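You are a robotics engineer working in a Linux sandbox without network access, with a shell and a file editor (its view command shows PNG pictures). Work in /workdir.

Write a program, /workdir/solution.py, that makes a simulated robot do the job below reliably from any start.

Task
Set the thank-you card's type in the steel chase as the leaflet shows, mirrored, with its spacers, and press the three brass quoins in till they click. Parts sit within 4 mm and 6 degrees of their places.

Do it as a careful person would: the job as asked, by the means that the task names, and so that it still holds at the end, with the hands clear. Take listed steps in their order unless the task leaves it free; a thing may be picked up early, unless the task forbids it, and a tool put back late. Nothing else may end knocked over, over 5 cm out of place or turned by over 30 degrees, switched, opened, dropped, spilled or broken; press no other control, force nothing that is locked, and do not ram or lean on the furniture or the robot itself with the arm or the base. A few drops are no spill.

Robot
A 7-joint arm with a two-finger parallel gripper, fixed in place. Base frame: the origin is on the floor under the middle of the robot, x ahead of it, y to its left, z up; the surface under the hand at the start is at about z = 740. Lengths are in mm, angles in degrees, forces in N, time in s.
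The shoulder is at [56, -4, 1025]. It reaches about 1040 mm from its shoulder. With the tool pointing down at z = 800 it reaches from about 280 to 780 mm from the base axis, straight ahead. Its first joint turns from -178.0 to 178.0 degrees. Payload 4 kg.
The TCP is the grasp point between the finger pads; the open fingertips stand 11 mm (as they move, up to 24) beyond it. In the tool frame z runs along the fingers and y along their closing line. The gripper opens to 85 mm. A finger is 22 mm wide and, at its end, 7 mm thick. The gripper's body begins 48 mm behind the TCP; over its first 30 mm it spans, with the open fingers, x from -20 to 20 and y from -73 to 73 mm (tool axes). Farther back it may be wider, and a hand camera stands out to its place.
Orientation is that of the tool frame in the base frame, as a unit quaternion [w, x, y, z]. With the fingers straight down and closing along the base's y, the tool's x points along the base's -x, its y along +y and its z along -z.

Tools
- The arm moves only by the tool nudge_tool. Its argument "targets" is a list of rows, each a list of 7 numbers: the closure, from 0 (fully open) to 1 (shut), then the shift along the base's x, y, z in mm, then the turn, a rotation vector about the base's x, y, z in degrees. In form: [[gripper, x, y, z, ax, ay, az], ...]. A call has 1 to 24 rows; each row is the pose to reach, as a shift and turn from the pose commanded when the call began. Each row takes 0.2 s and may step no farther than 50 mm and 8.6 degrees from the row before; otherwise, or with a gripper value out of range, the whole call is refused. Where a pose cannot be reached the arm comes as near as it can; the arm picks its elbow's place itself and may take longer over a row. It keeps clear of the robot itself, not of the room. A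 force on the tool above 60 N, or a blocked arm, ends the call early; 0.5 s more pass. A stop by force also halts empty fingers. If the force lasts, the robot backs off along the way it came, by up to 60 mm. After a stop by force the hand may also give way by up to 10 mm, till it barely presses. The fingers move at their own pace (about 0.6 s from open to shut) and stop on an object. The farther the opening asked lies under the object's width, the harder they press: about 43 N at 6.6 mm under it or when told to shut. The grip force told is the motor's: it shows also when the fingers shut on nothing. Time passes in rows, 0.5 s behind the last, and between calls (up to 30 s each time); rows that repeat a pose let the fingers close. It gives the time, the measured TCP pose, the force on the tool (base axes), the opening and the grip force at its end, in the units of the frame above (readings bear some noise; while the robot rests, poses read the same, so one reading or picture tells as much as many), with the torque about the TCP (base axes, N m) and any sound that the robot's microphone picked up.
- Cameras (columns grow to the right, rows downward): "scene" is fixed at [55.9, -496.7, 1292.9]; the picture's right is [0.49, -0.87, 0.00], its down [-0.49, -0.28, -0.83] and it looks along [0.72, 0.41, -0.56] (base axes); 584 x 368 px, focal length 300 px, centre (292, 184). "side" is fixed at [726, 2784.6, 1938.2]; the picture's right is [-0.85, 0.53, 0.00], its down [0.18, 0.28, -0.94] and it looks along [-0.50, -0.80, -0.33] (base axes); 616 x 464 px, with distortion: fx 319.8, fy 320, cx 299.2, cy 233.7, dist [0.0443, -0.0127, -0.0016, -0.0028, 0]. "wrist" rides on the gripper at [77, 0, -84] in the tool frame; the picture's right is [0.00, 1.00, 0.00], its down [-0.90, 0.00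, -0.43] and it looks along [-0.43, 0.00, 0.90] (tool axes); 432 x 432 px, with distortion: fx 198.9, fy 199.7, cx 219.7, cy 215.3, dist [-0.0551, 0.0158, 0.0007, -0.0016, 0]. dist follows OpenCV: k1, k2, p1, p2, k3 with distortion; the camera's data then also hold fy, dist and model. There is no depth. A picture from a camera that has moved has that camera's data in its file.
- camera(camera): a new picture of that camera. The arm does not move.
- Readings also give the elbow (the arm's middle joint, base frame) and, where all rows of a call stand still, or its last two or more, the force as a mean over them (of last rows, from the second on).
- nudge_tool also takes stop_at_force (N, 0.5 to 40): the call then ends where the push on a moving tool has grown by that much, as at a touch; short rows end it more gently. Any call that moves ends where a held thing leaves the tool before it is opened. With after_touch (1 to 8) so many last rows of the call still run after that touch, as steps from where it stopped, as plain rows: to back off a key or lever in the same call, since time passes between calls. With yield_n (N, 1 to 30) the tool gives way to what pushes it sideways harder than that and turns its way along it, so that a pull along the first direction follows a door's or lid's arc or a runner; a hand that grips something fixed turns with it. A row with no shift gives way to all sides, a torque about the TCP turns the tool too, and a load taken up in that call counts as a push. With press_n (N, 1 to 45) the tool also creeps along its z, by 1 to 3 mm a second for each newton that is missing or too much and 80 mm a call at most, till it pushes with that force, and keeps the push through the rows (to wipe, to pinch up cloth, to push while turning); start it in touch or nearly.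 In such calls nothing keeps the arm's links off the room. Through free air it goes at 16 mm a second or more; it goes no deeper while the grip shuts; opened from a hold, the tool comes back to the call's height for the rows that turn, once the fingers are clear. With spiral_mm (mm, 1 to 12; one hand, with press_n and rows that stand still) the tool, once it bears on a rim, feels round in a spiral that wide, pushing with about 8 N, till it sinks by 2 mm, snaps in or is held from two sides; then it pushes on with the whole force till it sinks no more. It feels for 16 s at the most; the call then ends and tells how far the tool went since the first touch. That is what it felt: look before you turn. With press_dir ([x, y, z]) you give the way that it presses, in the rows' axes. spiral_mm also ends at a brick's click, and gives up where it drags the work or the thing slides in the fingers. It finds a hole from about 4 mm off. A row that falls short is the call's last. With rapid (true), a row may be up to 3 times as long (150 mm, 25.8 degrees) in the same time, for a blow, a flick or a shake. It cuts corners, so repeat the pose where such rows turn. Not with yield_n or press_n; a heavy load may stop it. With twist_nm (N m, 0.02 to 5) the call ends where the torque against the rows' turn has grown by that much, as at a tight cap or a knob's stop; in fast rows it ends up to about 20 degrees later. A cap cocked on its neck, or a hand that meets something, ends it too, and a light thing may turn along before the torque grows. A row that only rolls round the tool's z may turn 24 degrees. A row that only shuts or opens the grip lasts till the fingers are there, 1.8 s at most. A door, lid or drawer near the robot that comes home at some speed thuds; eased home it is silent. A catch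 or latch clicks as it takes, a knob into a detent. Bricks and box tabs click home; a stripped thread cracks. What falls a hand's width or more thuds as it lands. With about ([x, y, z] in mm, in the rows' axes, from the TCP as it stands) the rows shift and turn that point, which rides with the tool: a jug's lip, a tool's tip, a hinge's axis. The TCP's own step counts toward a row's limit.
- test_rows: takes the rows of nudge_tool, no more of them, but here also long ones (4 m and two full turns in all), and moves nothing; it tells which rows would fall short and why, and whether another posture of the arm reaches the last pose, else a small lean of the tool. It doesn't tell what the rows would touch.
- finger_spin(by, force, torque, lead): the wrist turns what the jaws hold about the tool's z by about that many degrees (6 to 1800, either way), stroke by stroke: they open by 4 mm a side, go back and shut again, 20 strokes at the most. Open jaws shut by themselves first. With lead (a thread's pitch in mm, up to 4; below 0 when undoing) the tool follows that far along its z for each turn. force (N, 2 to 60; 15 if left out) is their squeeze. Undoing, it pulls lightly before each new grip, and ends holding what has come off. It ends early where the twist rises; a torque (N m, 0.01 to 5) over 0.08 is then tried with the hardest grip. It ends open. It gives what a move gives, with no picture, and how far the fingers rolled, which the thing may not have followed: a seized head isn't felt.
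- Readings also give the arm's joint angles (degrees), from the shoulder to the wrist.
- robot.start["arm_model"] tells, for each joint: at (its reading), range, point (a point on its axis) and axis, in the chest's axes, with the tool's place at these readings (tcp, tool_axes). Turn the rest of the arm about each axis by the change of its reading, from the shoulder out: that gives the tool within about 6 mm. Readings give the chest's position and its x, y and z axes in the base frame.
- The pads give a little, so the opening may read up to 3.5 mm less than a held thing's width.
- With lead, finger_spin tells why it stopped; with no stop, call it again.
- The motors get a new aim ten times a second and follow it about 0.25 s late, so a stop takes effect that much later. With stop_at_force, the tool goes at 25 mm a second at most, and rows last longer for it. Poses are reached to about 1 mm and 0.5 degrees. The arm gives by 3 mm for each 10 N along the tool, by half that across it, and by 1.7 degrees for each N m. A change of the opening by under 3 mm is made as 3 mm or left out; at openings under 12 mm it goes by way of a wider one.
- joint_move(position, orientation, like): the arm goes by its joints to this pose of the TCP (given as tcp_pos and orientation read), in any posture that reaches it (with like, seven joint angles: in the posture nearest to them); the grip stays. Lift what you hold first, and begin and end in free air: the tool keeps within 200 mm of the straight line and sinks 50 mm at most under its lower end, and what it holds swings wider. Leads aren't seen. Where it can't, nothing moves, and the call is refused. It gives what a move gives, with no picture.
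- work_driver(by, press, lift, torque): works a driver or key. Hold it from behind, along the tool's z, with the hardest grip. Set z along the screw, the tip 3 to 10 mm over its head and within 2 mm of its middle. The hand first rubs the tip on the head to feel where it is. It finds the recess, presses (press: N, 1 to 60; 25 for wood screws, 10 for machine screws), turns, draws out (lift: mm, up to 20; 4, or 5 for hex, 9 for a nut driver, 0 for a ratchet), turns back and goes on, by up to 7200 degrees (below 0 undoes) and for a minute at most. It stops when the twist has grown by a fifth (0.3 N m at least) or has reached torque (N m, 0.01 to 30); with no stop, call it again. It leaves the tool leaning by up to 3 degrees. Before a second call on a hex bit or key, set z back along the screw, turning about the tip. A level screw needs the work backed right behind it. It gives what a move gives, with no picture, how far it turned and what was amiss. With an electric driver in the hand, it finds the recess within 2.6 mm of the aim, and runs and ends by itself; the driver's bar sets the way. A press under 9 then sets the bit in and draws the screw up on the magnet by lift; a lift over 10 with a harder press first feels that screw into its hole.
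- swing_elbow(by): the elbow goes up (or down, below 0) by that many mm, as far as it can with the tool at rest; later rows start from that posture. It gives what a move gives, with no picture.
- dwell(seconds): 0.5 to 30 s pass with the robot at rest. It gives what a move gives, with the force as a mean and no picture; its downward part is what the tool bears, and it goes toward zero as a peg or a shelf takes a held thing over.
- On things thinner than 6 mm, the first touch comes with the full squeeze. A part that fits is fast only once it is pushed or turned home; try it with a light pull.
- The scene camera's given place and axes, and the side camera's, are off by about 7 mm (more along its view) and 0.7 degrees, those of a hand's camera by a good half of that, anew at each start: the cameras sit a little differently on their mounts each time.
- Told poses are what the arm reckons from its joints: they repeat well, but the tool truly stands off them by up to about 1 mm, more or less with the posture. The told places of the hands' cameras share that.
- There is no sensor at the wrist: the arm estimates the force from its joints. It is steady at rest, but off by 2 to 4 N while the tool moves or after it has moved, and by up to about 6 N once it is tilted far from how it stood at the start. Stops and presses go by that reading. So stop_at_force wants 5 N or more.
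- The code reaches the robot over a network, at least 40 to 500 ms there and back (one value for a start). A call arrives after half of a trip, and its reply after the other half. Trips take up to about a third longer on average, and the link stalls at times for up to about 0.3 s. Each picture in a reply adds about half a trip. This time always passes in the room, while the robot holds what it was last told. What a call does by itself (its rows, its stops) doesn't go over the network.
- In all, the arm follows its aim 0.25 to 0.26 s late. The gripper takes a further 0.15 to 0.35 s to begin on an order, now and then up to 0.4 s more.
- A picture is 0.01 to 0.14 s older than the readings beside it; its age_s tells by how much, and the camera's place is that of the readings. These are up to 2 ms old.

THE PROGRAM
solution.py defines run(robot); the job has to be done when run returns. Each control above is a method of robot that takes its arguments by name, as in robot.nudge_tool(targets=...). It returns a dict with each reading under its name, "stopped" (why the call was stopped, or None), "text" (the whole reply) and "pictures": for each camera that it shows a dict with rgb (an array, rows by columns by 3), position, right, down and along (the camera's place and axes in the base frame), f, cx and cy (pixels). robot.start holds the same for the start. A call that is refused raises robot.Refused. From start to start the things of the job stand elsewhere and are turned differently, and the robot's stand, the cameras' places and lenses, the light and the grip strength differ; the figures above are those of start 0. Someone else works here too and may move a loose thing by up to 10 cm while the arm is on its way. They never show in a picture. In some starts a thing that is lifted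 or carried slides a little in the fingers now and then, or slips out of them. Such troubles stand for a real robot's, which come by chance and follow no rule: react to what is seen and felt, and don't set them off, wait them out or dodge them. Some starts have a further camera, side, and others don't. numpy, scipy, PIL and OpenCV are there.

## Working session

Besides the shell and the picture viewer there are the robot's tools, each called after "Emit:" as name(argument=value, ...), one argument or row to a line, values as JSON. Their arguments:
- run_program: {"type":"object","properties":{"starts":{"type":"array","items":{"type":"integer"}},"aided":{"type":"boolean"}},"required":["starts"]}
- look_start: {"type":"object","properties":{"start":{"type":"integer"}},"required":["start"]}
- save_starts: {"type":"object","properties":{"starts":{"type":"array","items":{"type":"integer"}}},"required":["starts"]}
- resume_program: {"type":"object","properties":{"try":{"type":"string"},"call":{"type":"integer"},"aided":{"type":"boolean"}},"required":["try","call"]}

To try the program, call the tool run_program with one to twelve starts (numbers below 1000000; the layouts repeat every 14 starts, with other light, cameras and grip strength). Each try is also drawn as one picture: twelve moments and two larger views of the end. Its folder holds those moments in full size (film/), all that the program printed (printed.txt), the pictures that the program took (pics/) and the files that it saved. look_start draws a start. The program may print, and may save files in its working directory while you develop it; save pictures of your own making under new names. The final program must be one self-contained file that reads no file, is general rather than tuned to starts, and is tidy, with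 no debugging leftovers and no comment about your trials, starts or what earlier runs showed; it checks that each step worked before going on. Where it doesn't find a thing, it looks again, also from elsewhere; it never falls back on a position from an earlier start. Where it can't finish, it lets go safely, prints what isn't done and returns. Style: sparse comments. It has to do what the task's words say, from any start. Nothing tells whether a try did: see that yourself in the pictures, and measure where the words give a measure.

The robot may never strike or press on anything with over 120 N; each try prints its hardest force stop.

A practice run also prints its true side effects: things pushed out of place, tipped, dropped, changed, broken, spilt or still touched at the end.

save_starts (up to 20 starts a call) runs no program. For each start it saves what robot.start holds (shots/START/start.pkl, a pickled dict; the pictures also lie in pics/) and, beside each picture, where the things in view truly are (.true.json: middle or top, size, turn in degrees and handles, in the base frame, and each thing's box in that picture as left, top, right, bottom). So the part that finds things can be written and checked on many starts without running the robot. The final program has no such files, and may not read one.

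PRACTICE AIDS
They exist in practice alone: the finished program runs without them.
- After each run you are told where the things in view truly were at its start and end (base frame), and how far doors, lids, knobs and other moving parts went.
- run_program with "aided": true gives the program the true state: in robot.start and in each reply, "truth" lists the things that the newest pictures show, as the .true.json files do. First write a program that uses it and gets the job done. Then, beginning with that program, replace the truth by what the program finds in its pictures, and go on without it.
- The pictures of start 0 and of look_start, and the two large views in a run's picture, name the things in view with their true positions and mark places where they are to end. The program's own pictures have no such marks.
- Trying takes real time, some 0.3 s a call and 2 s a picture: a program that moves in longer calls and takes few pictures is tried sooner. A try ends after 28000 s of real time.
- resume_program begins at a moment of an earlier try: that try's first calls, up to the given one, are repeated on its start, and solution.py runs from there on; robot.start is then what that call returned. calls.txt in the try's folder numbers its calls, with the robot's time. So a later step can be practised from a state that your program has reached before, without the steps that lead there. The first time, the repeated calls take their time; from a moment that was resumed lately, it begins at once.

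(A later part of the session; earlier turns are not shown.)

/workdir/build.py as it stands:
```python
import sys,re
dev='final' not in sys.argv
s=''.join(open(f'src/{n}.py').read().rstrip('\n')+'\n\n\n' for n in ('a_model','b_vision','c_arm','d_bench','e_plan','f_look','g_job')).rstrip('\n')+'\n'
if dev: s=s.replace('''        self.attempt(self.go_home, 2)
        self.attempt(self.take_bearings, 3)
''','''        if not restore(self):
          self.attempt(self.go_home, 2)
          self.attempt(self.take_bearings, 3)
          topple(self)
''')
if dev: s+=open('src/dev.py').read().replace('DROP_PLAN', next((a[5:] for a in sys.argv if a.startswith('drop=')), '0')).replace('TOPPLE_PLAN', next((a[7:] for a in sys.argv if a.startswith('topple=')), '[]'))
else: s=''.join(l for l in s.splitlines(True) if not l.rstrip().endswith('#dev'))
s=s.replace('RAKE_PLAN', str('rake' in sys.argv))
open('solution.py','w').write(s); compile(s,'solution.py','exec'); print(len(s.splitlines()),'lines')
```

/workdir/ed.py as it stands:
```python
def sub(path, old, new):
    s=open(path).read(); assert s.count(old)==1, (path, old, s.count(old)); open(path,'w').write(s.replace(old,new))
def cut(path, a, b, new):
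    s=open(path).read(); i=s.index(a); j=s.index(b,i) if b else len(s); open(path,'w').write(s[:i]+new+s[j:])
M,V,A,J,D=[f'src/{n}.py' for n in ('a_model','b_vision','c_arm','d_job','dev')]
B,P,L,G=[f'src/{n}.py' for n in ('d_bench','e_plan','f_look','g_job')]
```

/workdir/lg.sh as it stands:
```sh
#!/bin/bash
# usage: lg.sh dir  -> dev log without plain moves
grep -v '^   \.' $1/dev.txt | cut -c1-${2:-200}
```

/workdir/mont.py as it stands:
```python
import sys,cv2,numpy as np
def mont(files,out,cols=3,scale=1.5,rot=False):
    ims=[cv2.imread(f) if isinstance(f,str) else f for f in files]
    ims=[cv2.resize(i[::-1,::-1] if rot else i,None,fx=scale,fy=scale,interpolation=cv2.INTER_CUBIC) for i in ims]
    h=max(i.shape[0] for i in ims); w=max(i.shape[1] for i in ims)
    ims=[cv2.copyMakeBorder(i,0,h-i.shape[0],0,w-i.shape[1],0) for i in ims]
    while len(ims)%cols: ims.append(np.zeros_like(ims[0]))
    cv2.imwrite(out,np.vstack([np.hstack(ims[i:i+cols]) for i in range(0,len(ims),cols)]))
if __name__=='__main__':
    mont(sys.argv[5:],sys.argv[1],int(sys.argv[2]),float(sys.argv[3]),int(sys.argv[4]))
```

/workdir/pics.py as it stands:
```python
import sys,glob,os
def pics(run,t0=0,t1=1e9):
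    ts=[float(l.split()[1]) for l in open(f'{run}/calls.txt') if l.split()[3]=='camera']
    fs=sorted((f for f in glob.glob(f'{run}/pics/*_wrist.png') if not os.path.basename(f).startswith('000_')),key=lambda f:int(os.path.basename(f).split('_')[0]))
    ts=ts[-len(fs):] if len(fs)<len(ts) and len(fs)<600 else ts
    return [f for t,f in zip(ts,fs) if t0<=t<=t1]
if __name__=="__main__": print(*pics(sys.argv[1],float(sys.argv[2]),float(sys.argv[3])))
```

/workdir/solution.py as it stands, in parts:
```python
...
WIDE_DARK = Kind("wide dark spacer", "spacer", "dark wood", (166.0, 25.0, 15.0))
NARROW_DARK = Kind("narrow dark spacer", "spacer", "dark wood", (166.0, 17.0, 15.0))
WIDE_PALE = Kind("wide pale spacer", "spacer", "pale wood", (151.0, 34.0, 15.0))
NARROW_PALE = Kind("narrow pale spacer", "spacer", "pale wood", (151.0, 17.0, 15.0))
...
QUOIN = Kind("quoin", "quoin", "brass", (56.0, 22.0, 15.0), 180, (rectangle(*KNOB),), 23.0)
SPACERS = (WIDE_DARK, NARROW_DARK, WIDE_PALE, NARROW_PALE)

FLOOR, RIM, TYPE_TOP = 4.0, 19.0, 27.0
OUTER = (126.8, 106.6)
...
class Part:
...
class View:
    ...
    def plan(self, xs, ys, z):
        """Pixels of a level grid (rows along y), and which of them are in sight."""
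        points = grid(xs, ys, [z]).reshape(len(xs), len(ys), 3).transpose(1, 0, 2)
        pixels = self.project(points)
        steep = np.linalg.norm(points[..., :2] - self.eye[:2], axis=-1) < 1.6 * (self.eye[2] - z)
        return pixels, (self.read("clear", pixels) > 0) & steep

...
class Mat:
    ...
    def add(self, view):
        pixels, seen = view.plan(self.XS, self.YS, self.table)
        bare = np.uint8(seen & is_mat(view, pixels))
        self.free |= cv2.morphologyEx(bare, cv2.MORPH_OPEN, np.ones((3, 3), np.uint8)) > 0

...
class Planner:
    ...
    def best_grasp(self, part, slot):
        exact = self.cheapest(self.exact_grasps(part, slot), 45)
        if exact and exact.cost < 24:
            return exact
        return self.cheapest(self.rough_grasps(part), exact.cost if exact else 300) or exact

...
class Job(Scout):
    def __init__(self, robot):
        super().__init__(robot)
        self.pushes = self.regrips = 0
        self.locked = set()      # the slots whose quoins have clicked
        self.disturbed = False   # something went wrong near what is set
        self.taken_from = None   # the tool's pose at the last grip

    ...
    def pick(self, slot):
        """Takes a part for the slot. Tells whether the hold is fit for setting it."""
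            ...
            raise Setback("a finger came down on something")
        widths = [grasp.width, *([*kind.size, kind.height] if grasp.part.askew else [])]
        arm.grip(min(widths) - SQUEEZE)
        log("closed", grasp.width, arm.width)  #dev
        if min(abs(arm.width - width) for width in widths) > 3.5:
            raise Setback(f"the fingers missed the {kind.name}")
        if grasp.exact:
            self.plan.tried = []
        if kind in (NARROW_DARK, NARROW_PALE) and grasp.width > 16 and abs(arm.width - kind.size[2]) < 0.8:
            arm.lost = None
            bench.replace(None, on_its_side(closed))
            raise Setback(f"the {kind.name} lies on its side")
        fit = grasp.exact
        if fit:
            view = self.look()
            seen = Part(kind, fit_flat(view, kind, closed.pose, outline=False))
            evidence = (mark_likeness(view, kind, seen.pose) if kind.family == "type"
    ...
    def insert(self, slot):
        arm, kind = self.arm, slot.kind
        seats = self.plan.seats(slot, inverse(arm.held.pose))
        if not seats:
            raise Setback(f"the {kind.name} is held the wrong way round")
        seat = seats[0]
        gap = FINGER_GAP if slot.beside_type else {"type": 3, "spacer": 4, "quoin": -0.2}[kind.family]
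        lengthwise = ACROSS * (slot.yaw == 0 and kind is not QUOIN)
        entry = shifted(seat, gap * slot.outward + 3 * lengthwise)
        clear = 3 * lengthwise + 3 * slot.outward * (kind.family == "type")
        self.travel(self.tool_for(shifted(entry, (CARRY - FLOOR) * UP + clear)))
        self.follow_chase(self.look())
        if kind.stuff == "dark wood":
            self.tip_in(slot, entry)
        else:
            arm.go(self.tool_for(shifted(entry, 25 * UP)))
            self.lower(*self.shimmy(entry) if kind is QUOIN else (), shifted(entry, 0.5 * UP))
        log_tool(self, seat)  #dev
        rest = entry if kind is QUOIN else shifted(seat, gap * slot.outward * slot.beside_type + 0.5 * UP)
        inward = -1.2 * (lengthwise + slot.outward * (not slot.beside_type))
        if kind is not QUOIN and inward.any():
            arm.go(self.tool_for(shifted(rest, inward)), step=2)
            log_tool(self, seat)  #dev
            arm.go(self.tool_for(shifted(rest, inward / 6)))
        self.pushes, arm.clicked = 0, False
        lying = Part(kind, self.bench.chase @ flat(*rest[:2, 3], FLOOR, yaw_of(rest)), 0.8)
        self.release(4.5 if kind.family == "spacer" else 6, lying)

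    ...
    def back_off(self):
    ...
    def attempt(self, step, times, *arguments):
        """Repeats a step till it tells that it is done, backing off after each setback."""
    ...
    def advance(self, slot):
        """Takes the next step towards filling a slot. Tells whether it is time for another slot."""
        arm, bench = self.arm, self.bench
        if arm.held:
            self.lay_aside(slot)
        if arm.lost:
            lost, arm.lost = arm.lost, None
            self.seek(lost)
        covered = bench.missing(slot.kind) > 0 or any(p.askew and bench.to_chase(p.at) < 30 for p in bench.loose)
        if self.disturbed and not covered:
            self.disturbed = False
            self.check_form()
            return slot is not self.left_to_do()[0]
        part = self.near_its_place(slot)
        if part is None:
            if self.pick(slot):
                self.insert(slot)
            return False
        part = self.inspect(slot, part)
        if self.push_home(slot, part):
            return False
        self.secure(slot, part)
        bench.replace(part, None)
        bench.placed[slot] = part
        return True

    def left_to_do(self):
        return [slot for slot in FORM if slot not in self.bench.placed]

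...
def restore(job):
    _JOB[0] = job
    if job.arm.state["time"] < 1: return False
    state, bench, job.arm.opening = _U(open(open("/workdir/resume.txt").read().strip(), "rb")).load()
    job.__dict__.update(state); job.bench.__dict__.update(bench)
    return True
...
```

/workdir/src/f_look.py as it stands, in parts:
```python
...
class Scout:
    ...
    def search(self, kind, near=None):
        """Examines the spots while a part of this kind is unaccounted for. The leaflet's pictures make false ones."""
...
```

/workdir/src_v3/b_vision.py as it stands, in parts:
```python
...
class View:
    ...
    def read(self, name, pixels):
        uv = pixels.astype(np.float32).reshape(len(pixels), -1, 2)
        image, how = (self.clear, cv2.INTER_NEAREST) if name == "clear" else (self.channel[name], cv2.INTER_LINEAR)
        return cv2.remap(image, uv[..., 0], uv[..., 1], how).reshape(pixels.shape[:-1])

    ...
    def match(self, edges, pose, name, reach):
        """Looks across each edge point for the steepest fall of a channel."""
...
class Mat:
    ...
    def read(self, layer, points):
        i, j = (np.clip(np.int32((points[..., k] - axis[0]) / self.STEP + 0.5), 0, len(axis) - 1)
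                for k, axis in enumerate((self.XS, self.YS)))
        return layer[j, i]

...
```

Emit:
run_program(
  starts=[67,68,69,70,71,72,73,75],
)

```text
start 67: the program ran to its end; ended at 962 s after 514 calls; force stops 0; side effects: none; picture: runs/034_start67/film.png
truly, at the start (base frame, mm): steel chase middle [624.0, 99.0, 749.0], turned -90.0 degrees; wide dark spacer middle [761.0, -263.0, 747.0], turned 108.0 degrees; narrow dark spacer middle [656.0, -275.0, 747.0], turned -77.0 degrees; wide pale spacer middle [477.0, -353.0, 747.0], turned -160.0 degrees; letter t type middle [563.0, 281.0, 752.0], turned -151.0 degrees; letter h type middle [668.0, 392.0, 752.0], turned -179.0 degrees; letter a type middle [567.0, 561.0, 752.0], turned -174.0 degrees; letter n type middle [382.0, 487.0, 752.0], turned 141.0 degrees; letter k type middle [562.0, 481.0, 752.0], turned 155.0 degrees; narrow pale spacer middle [602.0, -162.0, 747.0], turned 1.0 degrees; heart ornament middle [451.0, 283.0, 752.0], turned 123.0 degrees; letter y type middle [765.0, 276.0, 752.0], turned -60.0 degrees; letter o type middle [378.0, 212.0, 752.0], turned -95.0 degrees; letter u type middle [426.0, 134.0, 752.0], turned -27.0 degrees; heart ornament middle [466.0, 357.0, 752.0], turned -47.0 degrees; narrow pale spacer middle [493.0, -228.0, 747.0], turned -11.0 degrees
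truly, at the end (base frame, mm): steel chase middle [624.0, 99.0, 749.0], turned -90.0 degrees; wide dark spacer middle [625.0, 191.0, 751.0], turned -180.0 degrees; narrow dark spacer middle [625.0, 20.0, 751.0], turned 0.0 degrees; wide pale spacer middle [692.0, 103.0, 751.0], turned -90.0 degrees; letter t type middle [654.0, 42.0, 756.0], turned -90.0 degrees; letter h type middle [654.0, 72.0, 756.0], turned -90.0 degrees; letter a type middle [654.0, 104.0, 756.0], turned -90.0 degrees; letter n type middle [654.0, 135.0, 756.0], turned 90.0 degrees; letter k type middle [654.0, 165.0, 756.0], turned -90.0 degrees; narrow pale spacer middle [624.0, 103.0, 751.0], turned 90.0 degrees; heart ornament middle [595.0, 43.0, 756.0], turned -90.0 degrees; letter y type middle [595.0, 74.0, 756.0], turned -90.0 degrees; letter o type middle [595.0, 106.0, 756.0], turned -90.0 degrees; letter u type middle [595.0, 136.0, 756.0], turned -90.0 degrees; heart ornament middle [595.0, 164.0, 756.0], turned -90.0 degrees; narrow pale spacer middle [565.0, 103.0, 751.0], turned 90.0 degrees
setback 489.9 the U slipped out
setback 544.1 the O slipped out
setback 637.5 the Y slipped out
The form is set and its three quoins have clicked.

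start 68: the program ran to its end; ended at 918 s after 595 calls; force stops 0; side effects: none; picture: runs/034_start68/film.png
truly, at the start (base frame, mm): steel chase middle [624.0, -101.0, 749.0], turned -90.0 degrees; wide dark spacer middle [634.0, -414.0, 747.0], turned 86.0 degrees; narrow dark spacer middle [682.0, -298.0, 747.0], turned -179.0 degrees; wide pale spacer middle [725.0, -412.0, 747.0], turned 92.0 degrees; letter t type middle [573.0, 185.0, 752.0], turned 74.0 degrees; letter h type middle [745.0, 192.0, 752.0], turned 160.0 degrees; letter a type middle [683.0, 99.0, 752.0], turned -40.0 degrees; letter n type middle [575.0, 88.0, 752.0], turned -30.0 degrees; letter k type middle [651.0, 350.0, 752.0], turned -74.0 degrees; narrow pale spacer middle [441.0, -78.0, 747.0], turned -120.0 degrees; heart ornament middle [406.0, 60.0, 752.0], turned 61.0 degrees; letter y type middle [748.0, 70.0, 752.0], turned -173.0 degrees; letter o type middle [556.0, 300.0, 752.0], turned 107.0 degrees; letter u type middle [468.0, 327.0, 752.0], turned 107.0 degrees; heart ornament middle [331.0, 16.0, 752.0], turned 115.0 degrees; narrow pale spacer middle [500.0, -327.0, 747.0], turned -25.0 degrees
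truly, at the end (base frame, mm): steel chase middle [624.0, -101.0, 749.0], turned -90.0 degrees; wide dark spacer middle [625.0, -9.0, 751.0], turned 180.0 degrees; narrow dark spacer middle [625.0, -181.0, 751.0], turned 180.0 degrees; wide pale spacer middle [692.0, -97.0, 751.0], turned 90.0 degrees; letter t type middle [654.0, -158.0, 756.0], turned -90.0 degrees; letter h type middle [654.0, -129.0, 756.0], turned 90.0 degrees; letter a type middle [654.0, -97.0, 756.0], turned -90.0 degrees; letter n type middle [654.0, -65.0, 756.0], turned 90.0 degrees; letter k type middle [654.0, -36.0, 756.0], turned -90.0 degrees; narrow pale spacer middle [565.0, -97.0, 751.0], turned 90.0 degrees; heart ornament middle [595.0, -36.0, 756.0], turned -90.0 degrees; letter y type middle [594.0, -126.0, 756.0], turned -90.0 degrees; letter o type middle [594.0, -95.0, 756.0], turned -90.0 degrees; letter u type middle [595.0, -65.0, 756.0], turned -90.0 degrees; heart ornament middle [594.0, -157.0, 756.0], turned -90.0 degrees; narrow pale spacer middle [624.0, -97.0, 751.0], turned -90.0 degrees
setback 133.2 the fingers missed the wide pale spacer
setback 200.7 the N slipped out
setback 365.6 the H slipped out
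setback 476.1 the heart slipped out
setback 740.8 the quoin slipped out
The form is set and its three quoins have clicked.

start 69: the program ran to its end; ended at 1145 s after 689 calls; force stops 0; side effects: none; picture: runs/034_start69/film.png
truly, at the start (base frame, mm): steel chase middle [482.0, -56.0, 749.0], turned -177.0 degrees; wide dark spacer middle [838.0, -442.0, 747.0], turned 112.0 degrees; narrow dark spacer middle [574.0, -245.0, 747.0], turned 5.0 degrees; wide pale spacer middle [663.0, -449.0, 747.0], turned 61.0 degrees; letter t type middle [712.0, 227.0, 752.0], turned -87.0 degrees; letter h type middle [571.0, 314.0, 752.0], turned -61.0 degrees; letter a type middle [730.0, 339.0, 752.0], turned 163.0 degrees; letter n type middle [540.0, 452.0, 752.0], turned -108.0 degrees; letter k type middle [780.0, 94.0, 752.0], turned 150.0 degrees; narrow pale spacer middle [381.0, -232.0, 747.0], turned 10.0 degrees; heart ornament middle [577.0, 382.0, 752.0], turned 163.0 degrees; letter y type middle [691.0, 164.0, 752.0], turned -29.0 degrees; letter o type middle [532.0, 106.0, 752.0], turned 2.0 degrees; letter u type middle [620.0, 236.0, 752.0], turned 84.0 degrees; heart ornament middle [791.0, 275.0, 752.0], turned 162.0 degrees; narrow pale spacer middle [503.0, -446.0, 747.0], turned -109.0 degrees
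truly, at the end (base frame, mm): steel chase middle [482.0, -56.0, 749.0], turned -177.0 degrees; wide dark spacer middle [574.0, -51.0, 751.0], turned 93.0 degrees; narrow dark spacer middle [402.0, -62.0, 751.0], turned -86.0 degrees; wide pale spacer middle [490.0, -123.0, 751.0], turned -177.0 degrees; letter t type middle [426.0, -89.0, 756.0], turned -177.0 degrees; letter h type middle [456.0, -87.0, 756.0], turned 3.0 degrees; letter a type middle [488.0, -85.0, 756.0], turned -177.0 degrees; letter n type middle [520.0, -83.0, 756.0], turned -177.0 degrees; letter k type middle [549.0, -82.0, 756.0], turned -177.0 degrees; narrow pale spacer middle [486.0, -56.0, 751.0], turned 3.0 degrees; heart ornament middle [545.0, -23.0, 756.0], turned -177.0 degrees; letter y type middle [454.0, -28.0, 756.0], turned -177.0 degrees; letter o type middle [486.0, -26.0, 756.0], turned 3.0 degrees; letter u type middle [516.0, -24.0, 756.0], turned -176.0 degrees; heart ornament middle [424.0, -30.0, 756.0], turned -177.0 degrees; narrow pale spacer middle [482.0, 3.0, 751.0], turned 4.0 degrees
setback 143.2 the wide dark spacer slipped out
setback 218.0 the wide pale spacer slipped out
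setback 504.7 the heart slipped out
setback 565.0 the U slipped out
setback 755.5 the narrow dark spacer slipped out
setback 828.3 the narrow dark spacer slipped out
setback 994.7 the quoin slipped out
setback 1064.5 the quoin slipped out
The form is set and its three quoins have clicked.

start 70: the program ran to its end; ended at 1464 s after 913 calls; force stops 0; side effects: none; picture: runs/034_start70/film.png
truly, at the start (base frame, mm): steel chase middle [446.0, 35.0, 749.0], turned -41.0 degrees; wide dark spacer middle [750.0, -139.0, 747.0], turned 110.0 degrees; narrow dark spacer middle [592.0, -192.0, 747.0], turned 4.0 degrees; wide pale spacer middle [547.0, -511.0, 747.0], turned -32.0 degrees; letter t type middle [560.0, 488.0, 752.0], turned -46.0 degrees; letter h type middle [625.0, 246.0, 752.0], turned -108.0 degrees; letter a type middle [696.0, 74.0, 752.0], turned -14.0 degrees; letter n type middle [620.0, 375.0, 752.0], turned -11.0 degrees; letter k type middle [762.0, 79.0, 752.0], turned 93.0 degrees; narrow pale spacer middle [608.0, -272.0, 747.0], turned 4.0 degrees; heart ornament middle [472.0, 318.0, 752.0], turned 144.0 degrees; letter y type middle [659.0, -96.0, 752.0], turned 155.0 degrees; letter o type middle [750.0, 171.0, 752.0], turned -109.0 degrees; letter u type middle [785.0, 379.0, 752.0], turned -134.0 degrees; heart ornament middle [732.0, 279.0, 752.0], turned 90.0 degrees; narrow pale spacer middle [553.0, -357.0, 747.0], turned -22.0 degrees
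truly, at the end (base frame, mm): steel chase middle [446.0, 35.0, 749.0], turned -40.0 degrees; wide dark spacer middle [377.0, 96.0, 751.0], turned -130.0 degrees; narrow dark spacer middle [507.0, -16.0, 751.0], turned 50.0 degrees; wide pale spacer middle [487.0, 90.0, 751.0], turned -40.0 degrees; letter t type middle [509.0, 21.0, 756.0], turned -41.0 degrees; letter h type middle [486.0, 40.0, 756.0], turned 139.0 degrees; letter a type middle [462.0, 61.0, 756.0], turned -41.0 degrees; letter n type middle [438.0, 81.0, 756.0], turned -41.0 degrees; letter k type middle [416.0, 100.0, 756.0], turned -41.0 degrees; narrow pale spacer middle [443.0, 38.0, 751.0], turned -41.0 degrees; heart ornament middle [378.0, 55.0, 756.0], turned -40.0 degrees; letter y type middle [446.0, -4.0, 756.0], turned -40.0 degrees; letter o type middle [422.0, 17.0, 756.0], turned 140.0 degrees; letter u type middle [399.0, 37.0, 756.0], turned -40.0 degrees; heart ornament middle [470.0, -24.0, 756.0], turned -40.0 degrees; narrow pale spacer middle [404.0, -7.0, 751.0], turned -41.0 degrees
setback 161.4 the wide pale spacer slipped out
setback 226.2 the K slipped out
setback 312.7 the A slipped out
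setback 371.4 the A slipped out
setback 476.9 the T slipped out
setback 532.8 the T slipped out
setback 610.7 the narrow pale spacer slipped out
setback 641.1 the narrow pale spacer lies on its side
setback 678.1 the narrow pale spacer slipped out
setback 733.9 the narrow pale spacer slipped out
setback 792.0 the narrow pale spacer slipped out
setback 849.9 the heart slipped out
setback 916.4 the U slipped out
setback 1013.5 the O slipped out
setback 1042.0 the O slipped out
setback 1331.3 the quoin slipped out
setback 1400.5 the quoin slipped out
setback 1418.9 the quoin slipped out
The form is set and its three quoins have clicked.

start 71: the program ran to its end; ended at 1024 s after 617 calls; force stops 0; side effects: none; picture: runs/034_start71/film.png
truly, at the start (base frame, mm): steel chase middle [624.0, -101.0, 749.0], turned -90.0 degrees; wide dark spacer middle [582.0, -426.0, 747.0], turned -180.0 degrees; narrow dark spacer middle [580.0, -281.0, 747.0], turned -175.0 degrees; wide pale spacer middle [937.0, -336.0, 747.0], turned -175.0 degrees; letter t type middle [579.0, 225.0, 752.0], turned -48.0 degrees; letter h type middle [467.0, 203.0, 752.0], turned -81.0 degrees; letter a type middle [432.0, 74.0, 752.0], turned -20.0 degrees; letter n type middle [469.0, -83.0, 752.0], turned 165.0 degrees; letter k type middle [643.0, 92.0, 752.0], turned 131.0 degrees; narrow pale spacer middle [504.0, -348.0, 747.0], turned 12.0 degrees; heart ornament middle [560.0, 115.0, 752.0], turned -46.0 degrees; letter y type middle [779.0, 80.0, 752.0], turned 154.0 degrees; letter o type middle [786.0, -35.0, 752.0], turned -127.0 degrees; letter u type middle [644.0, 311.0, 752.0], turned -89.0 degrees; heart ornament middle [448.0, -15.0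, 752.0], turned -172.0 degrees; narrow pale spacer middle [687.0, -555.0, 747.0], turned 166.0 degrees
truly, at the end (base frame, mm): steel chase middle [624.0, -101.0, 749.0], turned -90.0 degrees; wide dark spacer middle [625.0, -9.0, 751.0], turned 180.0 degrees; narrow dark spacer middle [625.0, -181.0, 751.0], turned -180.0 degrees; wide pale spacer middle [692.0, -97.0, 751.0], turned 90.0 degrees; letter t type middle [654.0, -158.0, 756.0], turned -90.0 degrees; letter h type middle [654.0, -129.0, 756.0], turned -90.0 degrees; letter a type middle [654.0, -96.0, 756.0], turned -90.0 degrees; letter n type middle [654.0, -65.0, 756.0], turned 90.0 degrees; letter k type middle [654.0, -36.0, 756.0], turned -90.0 degrees; narrow pale spacer middle [624.0, -97.0, 751.0], turned -90.0 degrees; heart ornament middle [595.0, -36.0, 756.0], turned -90.0 degrees; letter y type middle [595.0, -126.0, 756.0], turned -90.0 degrees; letter o type middle [595.0, -95.0, 756.0], turned 90.0 degrees; letter u type middle [595.0, -65.0, 756.0], turned -90.0 degrees; heart ornament middle [595.0, -157.0, 756.0], turned -90.0 degrees; narrow pale spacer middle [565.0, -97.0, 751.0], turned 90.0 degrees
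setback 162.8 the wide pale spacer slipped out
setback 376.1 the T slipped out
setback 696.2 the narrow pale spacer slipped out
setback 716.5 the narrow pale spacer lies on its side
setback 760.2 the narrow pale spacer lies on its side
The form is set and its three quoins have clicked.

start 72: the program ran to its end; ended at 1311 s after 794 calls; force stops 0; side effects: none; picture: runs/034_start72/film.png
truly, at the start (base frame, mm): steel chase middle [473.0, -94.0, 749.0], turned -5.0 degrees; wide dark spacer middle [868.0, -348.0, 747.0], turned -94.0 degrees; narrow dark spacer middle [719.0, -168.0, 747.0], turned 22.0 degrees; wide pale spacer middle [450.0, -371.0, 747.0], turned -172.0 degrees; letter t type middle [678.0, 115.0, 752.0], turned 89.0 degrees; letter h type middle [484.0, 381.0, 752.0], turned -137.0 degrees; letter a type middle [776.0, -6.0, 752.0], turned -173.0 degrees; letter n type middle [797.0, 362.0, 752.0], turned 178.0 degrees; letter k type middle [651.0, 348.0, 752.0], turned 105.0 degrees; narrow pale spacer middle [514.0, -267.0, 747.0], turned 15.0 degrees; heart ornament middle [634.0, 468.0, 752.0], turned 144.0 degrees; letter y type middle [552.0, 321.0, 752.0], turned -170.0 degrees; letter o type middle [608.0, 236.0, 752.0], turned -170.0 degrees; letter u type middle [482.0, 237.0, 752.0], turned 23.0 degrees; heart ornament middle [655.0, -68.0, 752.0], turned -130.0 degrees; narrow pale spacer middle [561.0, -473.0, 747.0], turned -18.0 degrees
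truly, at the end (base frame, mm): steel chase middle [473.0, -94.0, 749.0], turned -5.0 degrees; wide dark spacer middle [381.0, -85.0, 751.0], turned -95.0 degrees; narrow dark spacer middle [552.0, -100.0, 751.0], turned -95.0 degrees; wide pale spacer middle [474.0, -26.0, 751.0], turned 175.0 degrees; letter t type middle [532.0, -70.0, 756.0], turned -5.0 degrees; letter h type middle [503.0, -67.0, 756.0], turned 175.0 degrees; letter a type middle [471.0, -64.0, 756.0], turned -5.0 degrees; letter n type middle [439.0, -61.0, 756.0], turned -5.0 degrees; letter k type middle [410.0, -59.0, 756.0], turned -5.0 degrees; narrow pale spacer middle [468.0, -94.0, 751.0], turned -5.0 degrees; heart ornament middle [526.0, -129.0, 756.0], turned -5.0 degrees; letter y type middle [495.0, -126.0, 756.0], turned -5.0 degrees; letter o type middle [464.0, -123.0, 756.0], turned 175.0 degrees; letter u type middle [434.0, -120.0, 756.0], turned -5.0 degrees; heart ornament middle [405.0, -118.0, 756.0], turned -5.0 degrees; narrow pale spacer middle [463.0, -153.0, 751.0], turned -5.0 degrees
setback 112.6 the wide dark spacer slipped out
setback 336.9 the K slipped out
setback 416.6 the N slipped out
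setback 591.5 the H slipped out
setback 635.9 the T slipped out
setback 775.0 the heart slipped out
setback 800.3 the heart slipped out
setback 910.2 the Y slipped out
setback 1049.8 the narrow dark spacer slipped out
setback 1117.8 the narrow dark spacer lies on its side
The form is set and its three quoins have clicked.

start 73: the program ran to its end; ended at 1338 s after 817 calls; force stops 0; side effects: none; picture: runs/034_start73/film.png
truly, at the start (base frame, mm): steel chase middle [452.0, -22.0, 749.0], turned -178.0 degrees; wide dark spacer middle [579.0, -302.0, 747.0], turned -11.0 degrees; narrow dark spacer middle [712.0, -150.0, 747.0], turned 3.0 degrees; wide pale spacer middle [771.0, -400.0, 747.0], turned 33.0 degrees; letter t type middle [754.0, 112.0, 752.0], turned 108.0 degrees; letter h type middle [599.0, 272.0, 752.0], turned -109.0 degrees; letter a type middle [801.0, -3.0, 752.0], turned 140.0 degrees; letter n type middle [788.0, 180.0, 752.0], turned -151.0 degrees; letter k type middle [510.0, 161.0, 752.0], turned -83.0 degrees; narrow pale spacer middle [607.0, -216.0, 747.0], turned 9.0 degrees; heart ornament middle [582.0, 156.0, 752.0], turned -58.0 degrees; letter y type middle [585.0, 437.0, 752.0], turned 122.0 degrees; letter o type middle [443.0, 374.0, 752.0], turned 93.0 degrees; letter u type middle [440.0, 472.0, 752.0], turned 68.0 degrees; heart ornament middle [414.0, 273.0, 752.0], turned -152.0 degrees; narrow pale spacer middle [590.0, -400.0, 747.0], turned 8.0 degrees
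truly, at the end (base frame, mm): steel chase middle [452.0, -22.0, 749.0], turned -178.0 degrees; wide dark spacer middle [544.0, -19.0, 751.0], turned -88.0 degrees; narrow dark spacer middle [372.0, -25.0, 751.0], turned -88.0 degrees; wide pale spacer middle [458.0, -89.0, 751.0], turned 2.0 degrees; letter t type middle [396.0, -53.0, 756.0], turned -178.0 degrees; letter h type middle [425.0, -52.0, 756.0], turned -178.0 degrees; letter a type middle [457.0, -51.0, 756.0], turned -178.0 degrees; letter n type middle [489.0, -50.0, 756.0], turned -178.0 degrees; letter k type middle [518.0, -49.0, 756.0], turned -178.0 degrees; narrow pale spacer middle [456.0, -22.0, 751.0], turned 2.0 degrees; heart ornament middle [395.0, 6.0, 756.0], turned -178.0 degrees; letter y type middle [425.0, 7.0, 756.0], turned -178.0 degrees; letter o type middle [457.0, 8.0, 756.0], turned 2.0 degrees; letter u type middle [487.0, 9.0, 756.0], turned -178.0 degrees; heart ornament middle [516.0, 10.0, 756.0], turned -178.0 degrees; narrow pale spacer middle [454.0, 37.0, 751.0], turned 2.0 degrees
setback 109.8 the arm stopped: stopped in row 6: the force on the tool changed by as much as was asked; 
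setback 333.6 the H slipped out
setback 383.1 the T slipped out
setback 502.9 the heart slipped out
setback 592.8 the O slipped out
setback 684.1 the heart slipped out
setback 704.6 the heart is out of reach
setback 718.6 the heart is out of reach
setback 784.4 the fingers missed the heart
setback 1044.5 the narrow dark spacer slipped out
setback 1075.1 the narrow dark spacer slipped out
The form is set and its three quoins have clicked.

start 75: the program ran to its end; ended at 1166 s after 683 calls; force stops 0; side effects: none; picture: runs/034_start75/film.png
truly, at the start (base frame, mm): steel chase middle [636.0, 14.0, 749.0], turned -84.0 degrees; wide dark spacer middle [618.0, -292.0, 747.0], turned 1.0 degrees; narrow dark spacer middle [695.0, -237.0, 747.0], turned -171.0 degrees; wide pale spacer middle [570.0, -485.0, 747.0], turned -165.0 degrees; letter t type middle [721.0, 204.0, 752.0], turned 44.0 degrees; letter h type middle [621.0, 419.0, 752.0], turned 137.0 degrees; letter a type middle [582.0, 303.0, 752.0], turned 23.0 degrees; letter n type middle [448.0, 28.0, 752.0], turned -33.0 degrees; letter k type middle [725.0, 270.0, 752.0], turned -142.0 degrees; narrow pale spacer middle [385.0, -28.0, 747.0], turned -82.0 degrees; heart ornament middle [372.0, 205.0, 752.0], turned 13.0 degrees; letter y type middle [684.0, 349.0, 752.0], turned -8.0 degrees; letter o type middle [627.0, 208.0, 752.0], turned -176.0 degrees; letter u type middle [440.0, 93.0, 752.0], turned 87.0 degrees; heart ornament middle [357.0, 369.0, 752.0], turned -101.0 degrees; narrow pale spacer middle [493.0, -362.0, 747.0], turned -24.0 degrees
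truly, at the end (base frame, mm): steel chase middle [636.0, 14.0, 749.0], turned -84.0 degrees; wide dark spacer middle [628.0, 106.0, 751.0], turned 6.0 degrees; narrow dark spacer middle [695.0, -237.0, 747.0], turned -171.0 degrees; wide pale spacer middle [703.0, 25.0, 751.0], turned 96.0 degrees; letter t type middle [671.0, -41.0, 756.0], turned -84.0 degrees; letter h type middle [668.0, -11.0, 756.0], turned 96.0 degrees; letter a type middle [665.0, 21.0, 756.0], turned -84.0 degrees; letter n type middle [662.0, 53.0, 756.0], turned -84.0 degrees; letter k type middle [659.0, 82.0, 756.0], turned -84.0 degrees; narrow pale spacer middle [636.0, 18.0, 751.0], turned -84.0 degrees; heart ornament middle [600.0, 76.0, 756.0], turned -84.0 degrees; letter y type middle [609.0, -14.0, 756.0], turned -84.0 degrees; letter o type middle [606.0, 17.0, 756.0], turned 96.0 degrees; letter u type middle [603.0, 47.0, 756.0], turned -84.0 degrees; heart ornament middle [612.0, -45.0, 756.0], turned -84.0 degrees; narrow pale spacer middle [578.0, 12.0, 752.0], turned -84.0 degrees
setback 101.1 the fingers missed the wide dark spacer
setback 221.6 the N slipped out
setback 478.2 the Y slipped out
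setback 584.6 the narrow pale spacer slipped out
setback 632.4 the narrow pale spacer is off its place
setback 636.6 the narrow pale spacer is out of reach
setback 651.4 the narrow pale spacer is out of reach
setback 666.8 the narrow pale spacer is out of reach
setback 739.5 the narrow pale spacer is out of reach
setback 756.8 the narrow pale spacer is out of reach
setback 772.7 the narrow pale spacer is out of reach
Stopped: the narrow pale spacer cannot be found within reach.
Not set: narrow pale spacer, narrow dark spacer, quoin, quoin, quoin.
```

```bash
cd /workdir && ./lg.sh runs/034_start75 140 | grep -A62 "SETBACK 584" | grep -v "^examine\|contrast\|follow" | head -50; python3 mont.py /tmp/m.png 3 1 0 $(python3 pics.py runs/034_start75 626 650 | cut -d' ' -f1-6)
```

```text
SETBACK 584.6 the narrow pale spacer slipped out 
   measure K 0 0 [-0.14 0.55 -0] -0.02 0.99
   measure N 0 0 [0.04 0.51 -0] -0.14 0.99
   measure A 0 0 [0.19 0.59 -0] 0.1 0.99
   measure H 0 0 [-0.04 0.53 -0] -0 0.99
   measure T 0 0 [0.31 0.55 -0] 0.02 0.98
   measure heart 0 0 [-0.3 -0.02 0] -0.14 0.98
   measure U 0 0 [-0.62 0.23 0] -0.06 0.96
   measure O 0 0 [-0.87 0.73 0] -0.1 0.98
   measure Y 0 0 [-0.86 0.79 0] -0.08 0.97
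   measure heart 0 0 [-0.56 0.76 0] -0.36 0.99
form checked 
   measure narrow pale spacer 0 0 [12.65 -11 -0] 1.12 1
pushed -0.42 [1.7 -3.6 -1.3]
pushed -3.47 [-3.1 2.7 -1.4]
pushed -3.53 [-2.9 0.5 0.6]
   measure narrow pale spacer 0 0 [-0.53 1.19 0] -2.1 0.33
   measure narrow pale spacer 4 0 [-0.39 -3.89 0] 0.39 0
   measure narrow pale spacer -4 0 [-0.43 3.58 0] 0.3 1
SETBACK 632.4 the narrow pale spacer is off its place 
   measure K 0 0 [-0.17 0.53 -0] -0.08 0.99
   measure N 0 0 [0.02 0.51 -0] -0.01 0.99
   measure A 0 0 [0.17 0.59 -0] -0.02 0.99
   measure H 0 0 [-0.06 0.48 -0] 0.06 0.99
   measure T 0 0 [0.43 0.53 -0] -0.15 0.98
   measure heart 0 0 [-0.26 1.08 0] -0.03 0.99
   measure U 0 0 [-0.54 0.64 0] 0.04 0.96
   measure O 0 0 [-0.76 0.83 0] -0.1 0.98
   measure Y 0 0 [-0.74 0.79 0] 0 0.98
   measure heart 0 0 [-0.52 1.09 0] 0.01 0.99
form checked 
SETBACK 636.6 the narrow pale spacer is out of reach 
   on top narrow pale spacer 151 15 [572.89 7.83] 96 762.17 [-0 -0.17]
located narrow pale spacer [574.34 7.97 753.8] [0.98 0.1 0.17] low 2.77
SETBACK 651.4 the narrow pale spacer is out of reach 
   on top narrow pale spacer 151 15 [573.02 7.33] 96 762.95 [-0 -0.18]
```

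View /tmp/m.png

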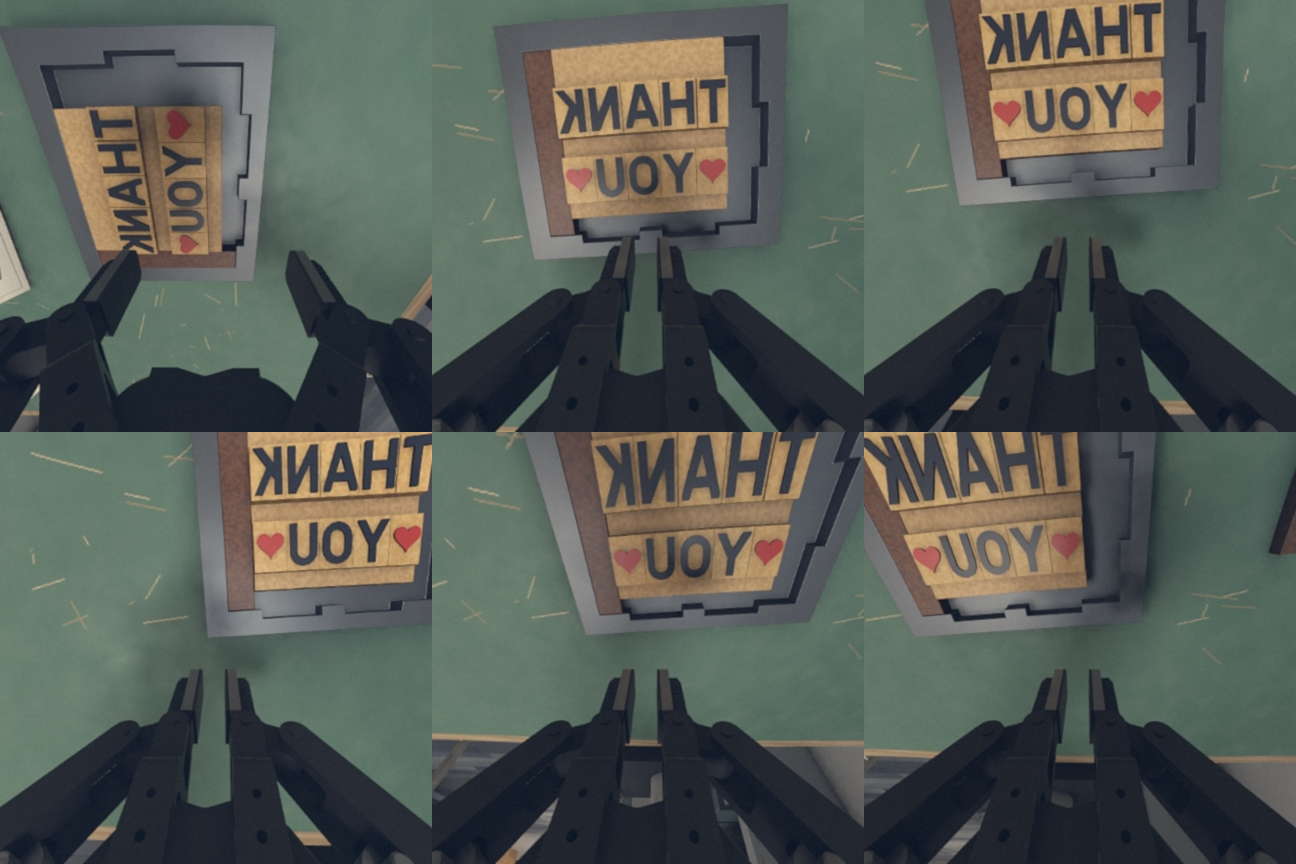

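```bash
cd /workdir && python3 - <<'E'
from ed import *
sub(M,'''SPACERS = (WIDE_DARK, NARROW_DARK, WIDE_PALE, NARROW_PALE)
''','''SPACERS = (WIDE_DARK, NARROW_DARK, WIDE_PALE, NARROW_PALE)
NARROW = (NARROW_DARK, NARROW_PALE)   # these look the same on their sides; only a grip tells
''')
sub(G,"kind in (NARROW_DARK, NARROW_PALE) and grasp.width","kind in NARROW and grasp.width")
sub(G,'''        self.locked = set()      # the slots whose quoins have clicked
''','''        self.filled = set()      # the slots into which the hand has set a part
        self.locked = set()      # the slots whose quoins have clicked
''')
sub(G,'''        self.pushes, arm.clicked = 0, False
''','''        self.pushes, arm.clicked = 0, False
        self.filled.add(slot)
''')
sub(G,'''        if part is None:
            if self.pick(slot):
''','''        if part is None or slot.kind in NARROW and slot not in self.filled and self.plan.best_grasp(part, slot):
            self.filled.discard(slot)
            if self.pick(slot):
''')
E
python3 build.py; grep checkpoint runs/034_start75/dev.txt | tail -1; awk '$2>=584 && $2<=606' runs/034_start75/calls.txt | tr '\n' ';'; ./lg.sh runs/034_start75 400 | grep -A3 "SETBACK 584" | cut -c1-330; echo /workdir/runs/034_start75/ck13.pkl > resume.txt; cat >> solution.py <<'E'


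def run(robot):
    job = Job(robot); restore(job); arm = job.arm; b = job.bench
    job.filled = set(b.placed)
    slot = job.left_to_do()[0]
    b.loose = [p for p in b.loose if p.kind is not slot.kind]
    arm.lost = Part(slot.kind, b.chase @ slot.pose); job.disturbed = True
    job.back_off()
    job.attempt(job.advance, 20, slot)
    print(slot.kind.name, "set", arm.state["time"])
E
```

```text
2169 lines
   . checkpoint ck13 568.1
367 584.6 s nudge_tool;368 585.8 s nudge_tool;369 586.7 s nudge_tool;370 589.9 s nudge_tool;371 590.3 s camera;372 591.6 s nudge_tool;373 592.1 s camera;374 593.7 s nudge_tool;375 594.2 s camera;376 595.5 s nudge_tool;377 595.9 s camera;378 597.5 s nudge_tool;379 598.0 s camera;380 599.9 s nudge_tool;381 600.3 s camera;382 602.5 s nudge_tool;383 603.0 s camera;384 604.1 s nudge_tool;385 604.6 s camera;SETBACK 584.6 the narrow pale spacer slipped out 
examine [566.   6.] 4  spots [[569 1]]
examine [569.   1.] 4  spots [[568 0]]
examine [568.   0.] 4  spots [[569 -1]]
```

Emit:
resume_program(
  try="034_start75",
  call=367,
)

```text
start 75: the program ran to its end; ended at 634 s after 34 calls; force stops 0; side effects: none; picture: runs/035_start75/film.png
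truly, at the start (base frame, mm): steel chase middle [636.0, 14.0, 749.0], turned -84.0 degrees; wide dark spacer middle [618.0, -292.0, 747.0], turned 1.0 degrees; narrow dark spacer middle [695.0, -237.0, 747.0], turned -171.0 degrees; wide pale spacer middle [570.0, -485.0, 747.0], turned -165.0 degrees; letter t type middle [721.0, 204.0, 752.0], turned 44.0 degrees; letter h type middle [621.0, 419.0, 752.0], turned 137.0 degrees; letter a type middle [582.0, 303.0, 752.0], turned 23.0 degrees; letter n type middle [448.0, 28.0, 752.0], turned -33.0 degrees; letter k type middle [725.0, 270.0, 752.0], turned -142.0 degrees; narrow pale spacer middle [385.0, -28.0, 747.0], turned -82.0 degrees; heart ornament middle [372.0, 205.0, 752.0], turned 13.0 degrees; letter y type middle [684.0, 349.0, 752.0], turned -8.0 degrees; letter o type middle [627.0, 208.0, 752.0], turned -176.0 degrees; letter u type middle [440.0, 93.0, 752.0], turned 87.0 degrees; heart ornament middle [357.0, 369.0, 752.0], turned -101.0 degrees; narrow pale spacer middle [493.0, -362.0, 747.0], turned -24.0 degrees
truly, at the end (base frame, mm): steel chase middle [636.0, 14.0, 749.0], turned -84.0 degrees; wide dark spacer middle [628.0, 106.0, 751.0], turned 6.0 degrees; narrow dark spacer middle [695.0, -237.0, 747.0], turned -171.0 degrees; wide pale spacer middle [703.0, 25.0, 751.0], turned 96.0 degrees; letter t type middle [671.0, -41.0, 756.0], turned -84.0 degrees; letter h type middle [668.0, -11.0, 756.0], turned 96.0 degrees; letter a type middle [665.0, 21.0, 756.0], turned -84.0 degrees; letter n type middle [662.0, 53.0, 756.0], turned -84.0 degrees; letter k type middle [659.0, 82.0, 756.0], turned -84.0 degrees; narrow pale spacer middle [636.0, 18.0, 751.0], turned -84.0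 degrees; heart ornament middle [600.0, 76.0, 756.0], turned -84.0 degrees; letter y type middle [609.0, -14.0, 756.0], turned -84.0 degrees; letter o type middle [606.0, 17.0, 756.0], turned 96.0 degrees; letter u type middle [603.0, 47.0, 756.0], turned -84.0 degrees; heart ornament middle [612.0, -45.0, 756.0], turned -84.0 degrees; narrow pale spacer middle [578.0, 12.0, 752.0], turned -84.0 degrees
narrow pale spacer set 633.7
```

```bash
cd /workdir && ./lg.sh runs/035_start75 140 | grep -v "^examine\|contrast\|follow\|measure [A-Zh]" | head -40
```

```text
form checked 
   measure narrow pale spacer 0 0 [12.27 -11.02 -0] 1.16 1
pushed -0.36 [0.4 -4.7 1.3]
pushed -3.16 [-3.8 -0.2 -1.3]
pushed -3.23 [-1.5 0.7 0.1]
   measure narrow pale spacer 0 0 [-0.31 1.65 0] -1.68 0.4
   measure narrow pale spacer 4 0 [-0.29 -3.93 0] 0.89 0
   measure narrow pale spacer -4 0 [-0.35 3.3 0] 0.02 1
```

```bash
cd /workdir && python3 - <<'E'
import re,glob,numpy as np
rows=[]
for f in sorted(glob.glob('runs/0[12]*/dev.txt')+glob.glob('runs/03*/dev.txt')):
    L=open(f).read().split('\n')
    ch=[l for l in L if l.startswith('chase [')]
    if not ch: continue
    c=np.array([float(x) for x in re.findall(r'-?\d+\.?\d*',ch[-1])[:2]])
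    for i,l in enumerate(L):
        if l.startswith('SETBACK') and 'slipped' in l and not any('DELIBERATE' in x for x in L[i-3:i]):
            m=L[i-1]; mm=re.match(r'   \. (\S+) (\d+) .*?\[([^\]]*)\] err \[([^\]]*)\]',m)
            if not mm: continue
            g=np.array(mm[3].split(),float); e=np.array(mm[4].split(),float); r=re.search(r'row (\d+)',m)
            rows.append((l.split(' the ')[1][:13],int(mm[2]),r and int(r[1]),round(np.hypot(*(g+e)[:2]-c)),round(np.hypot(*e[:2]))))
print(len(rows)); print('dist to chase',sorted(r[3] for r in rows)); print('left to go',sorted(r[4] for r in rows)); print([r for r in rows if r[3]<170])
E
```

```text
75
dist to chase [32, 39, 43, 57, 63, 87, 88, 94, 119, 122, 156, 169, 179, 182, 186, 196, 199, 200, 200, 203, 208, 210, 212, 217, 221, 224, 225, 230, 233, 236, 240, 245, 247, 249, 251, 256, 266, 268, 279, 295, 295, 301, 309, 314, 314, 315, 317, 318, 320, 321, 322, 327, 330, 334, 343, 358, 365, 376, 377, 382, 387, 392, 392, 406, 411, 416, 421, 423, 429, 467, 482, 487, 496, 525, 537]
left to go [0, 0, 0, 0, 0, 0, 0, 0, 0, 0, 0, 0, 0, 0, 0, 0, 1, 1, 1, 1, 1, 1, 1, 1, 1, 1, 1, 1, 1, 1, 1, 1, 1, 1, 1, 3, 18, 24, 56, 118, 118, 135, 138, 147, 149, 154, 154, 160, 165, 173, 182, 186, 201, 206, 211, 221, 224, 229, 231, 233, 238, 248, 282, 285, 290, 292, 293, 295, 296, 311, 349, 357, 383, 427, 491]
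[('wide pale spa', 15, 15, 63, 1), ('quoin slipped', 15, 7, 169, 206), ('quoin slipped', 24, 6, 156, 201), ('quoin slipped', 10, 10, 122, 24), ('N slipped out', 24, 24, 39, 0), ('heart slipped', 8, 1, 94, 135), ('quoin slipped', 6, 6, 87, 1), ('wide dark spa', 3, 3, 43, 0), ('wide dark spa', 3, 3, 57, 1), ('quoin slipped', 1, 1, 88, 1), ('O slipped out', 3, 3, 32, 1), ('N slipped out', 10, 5, 119, 138)]
```

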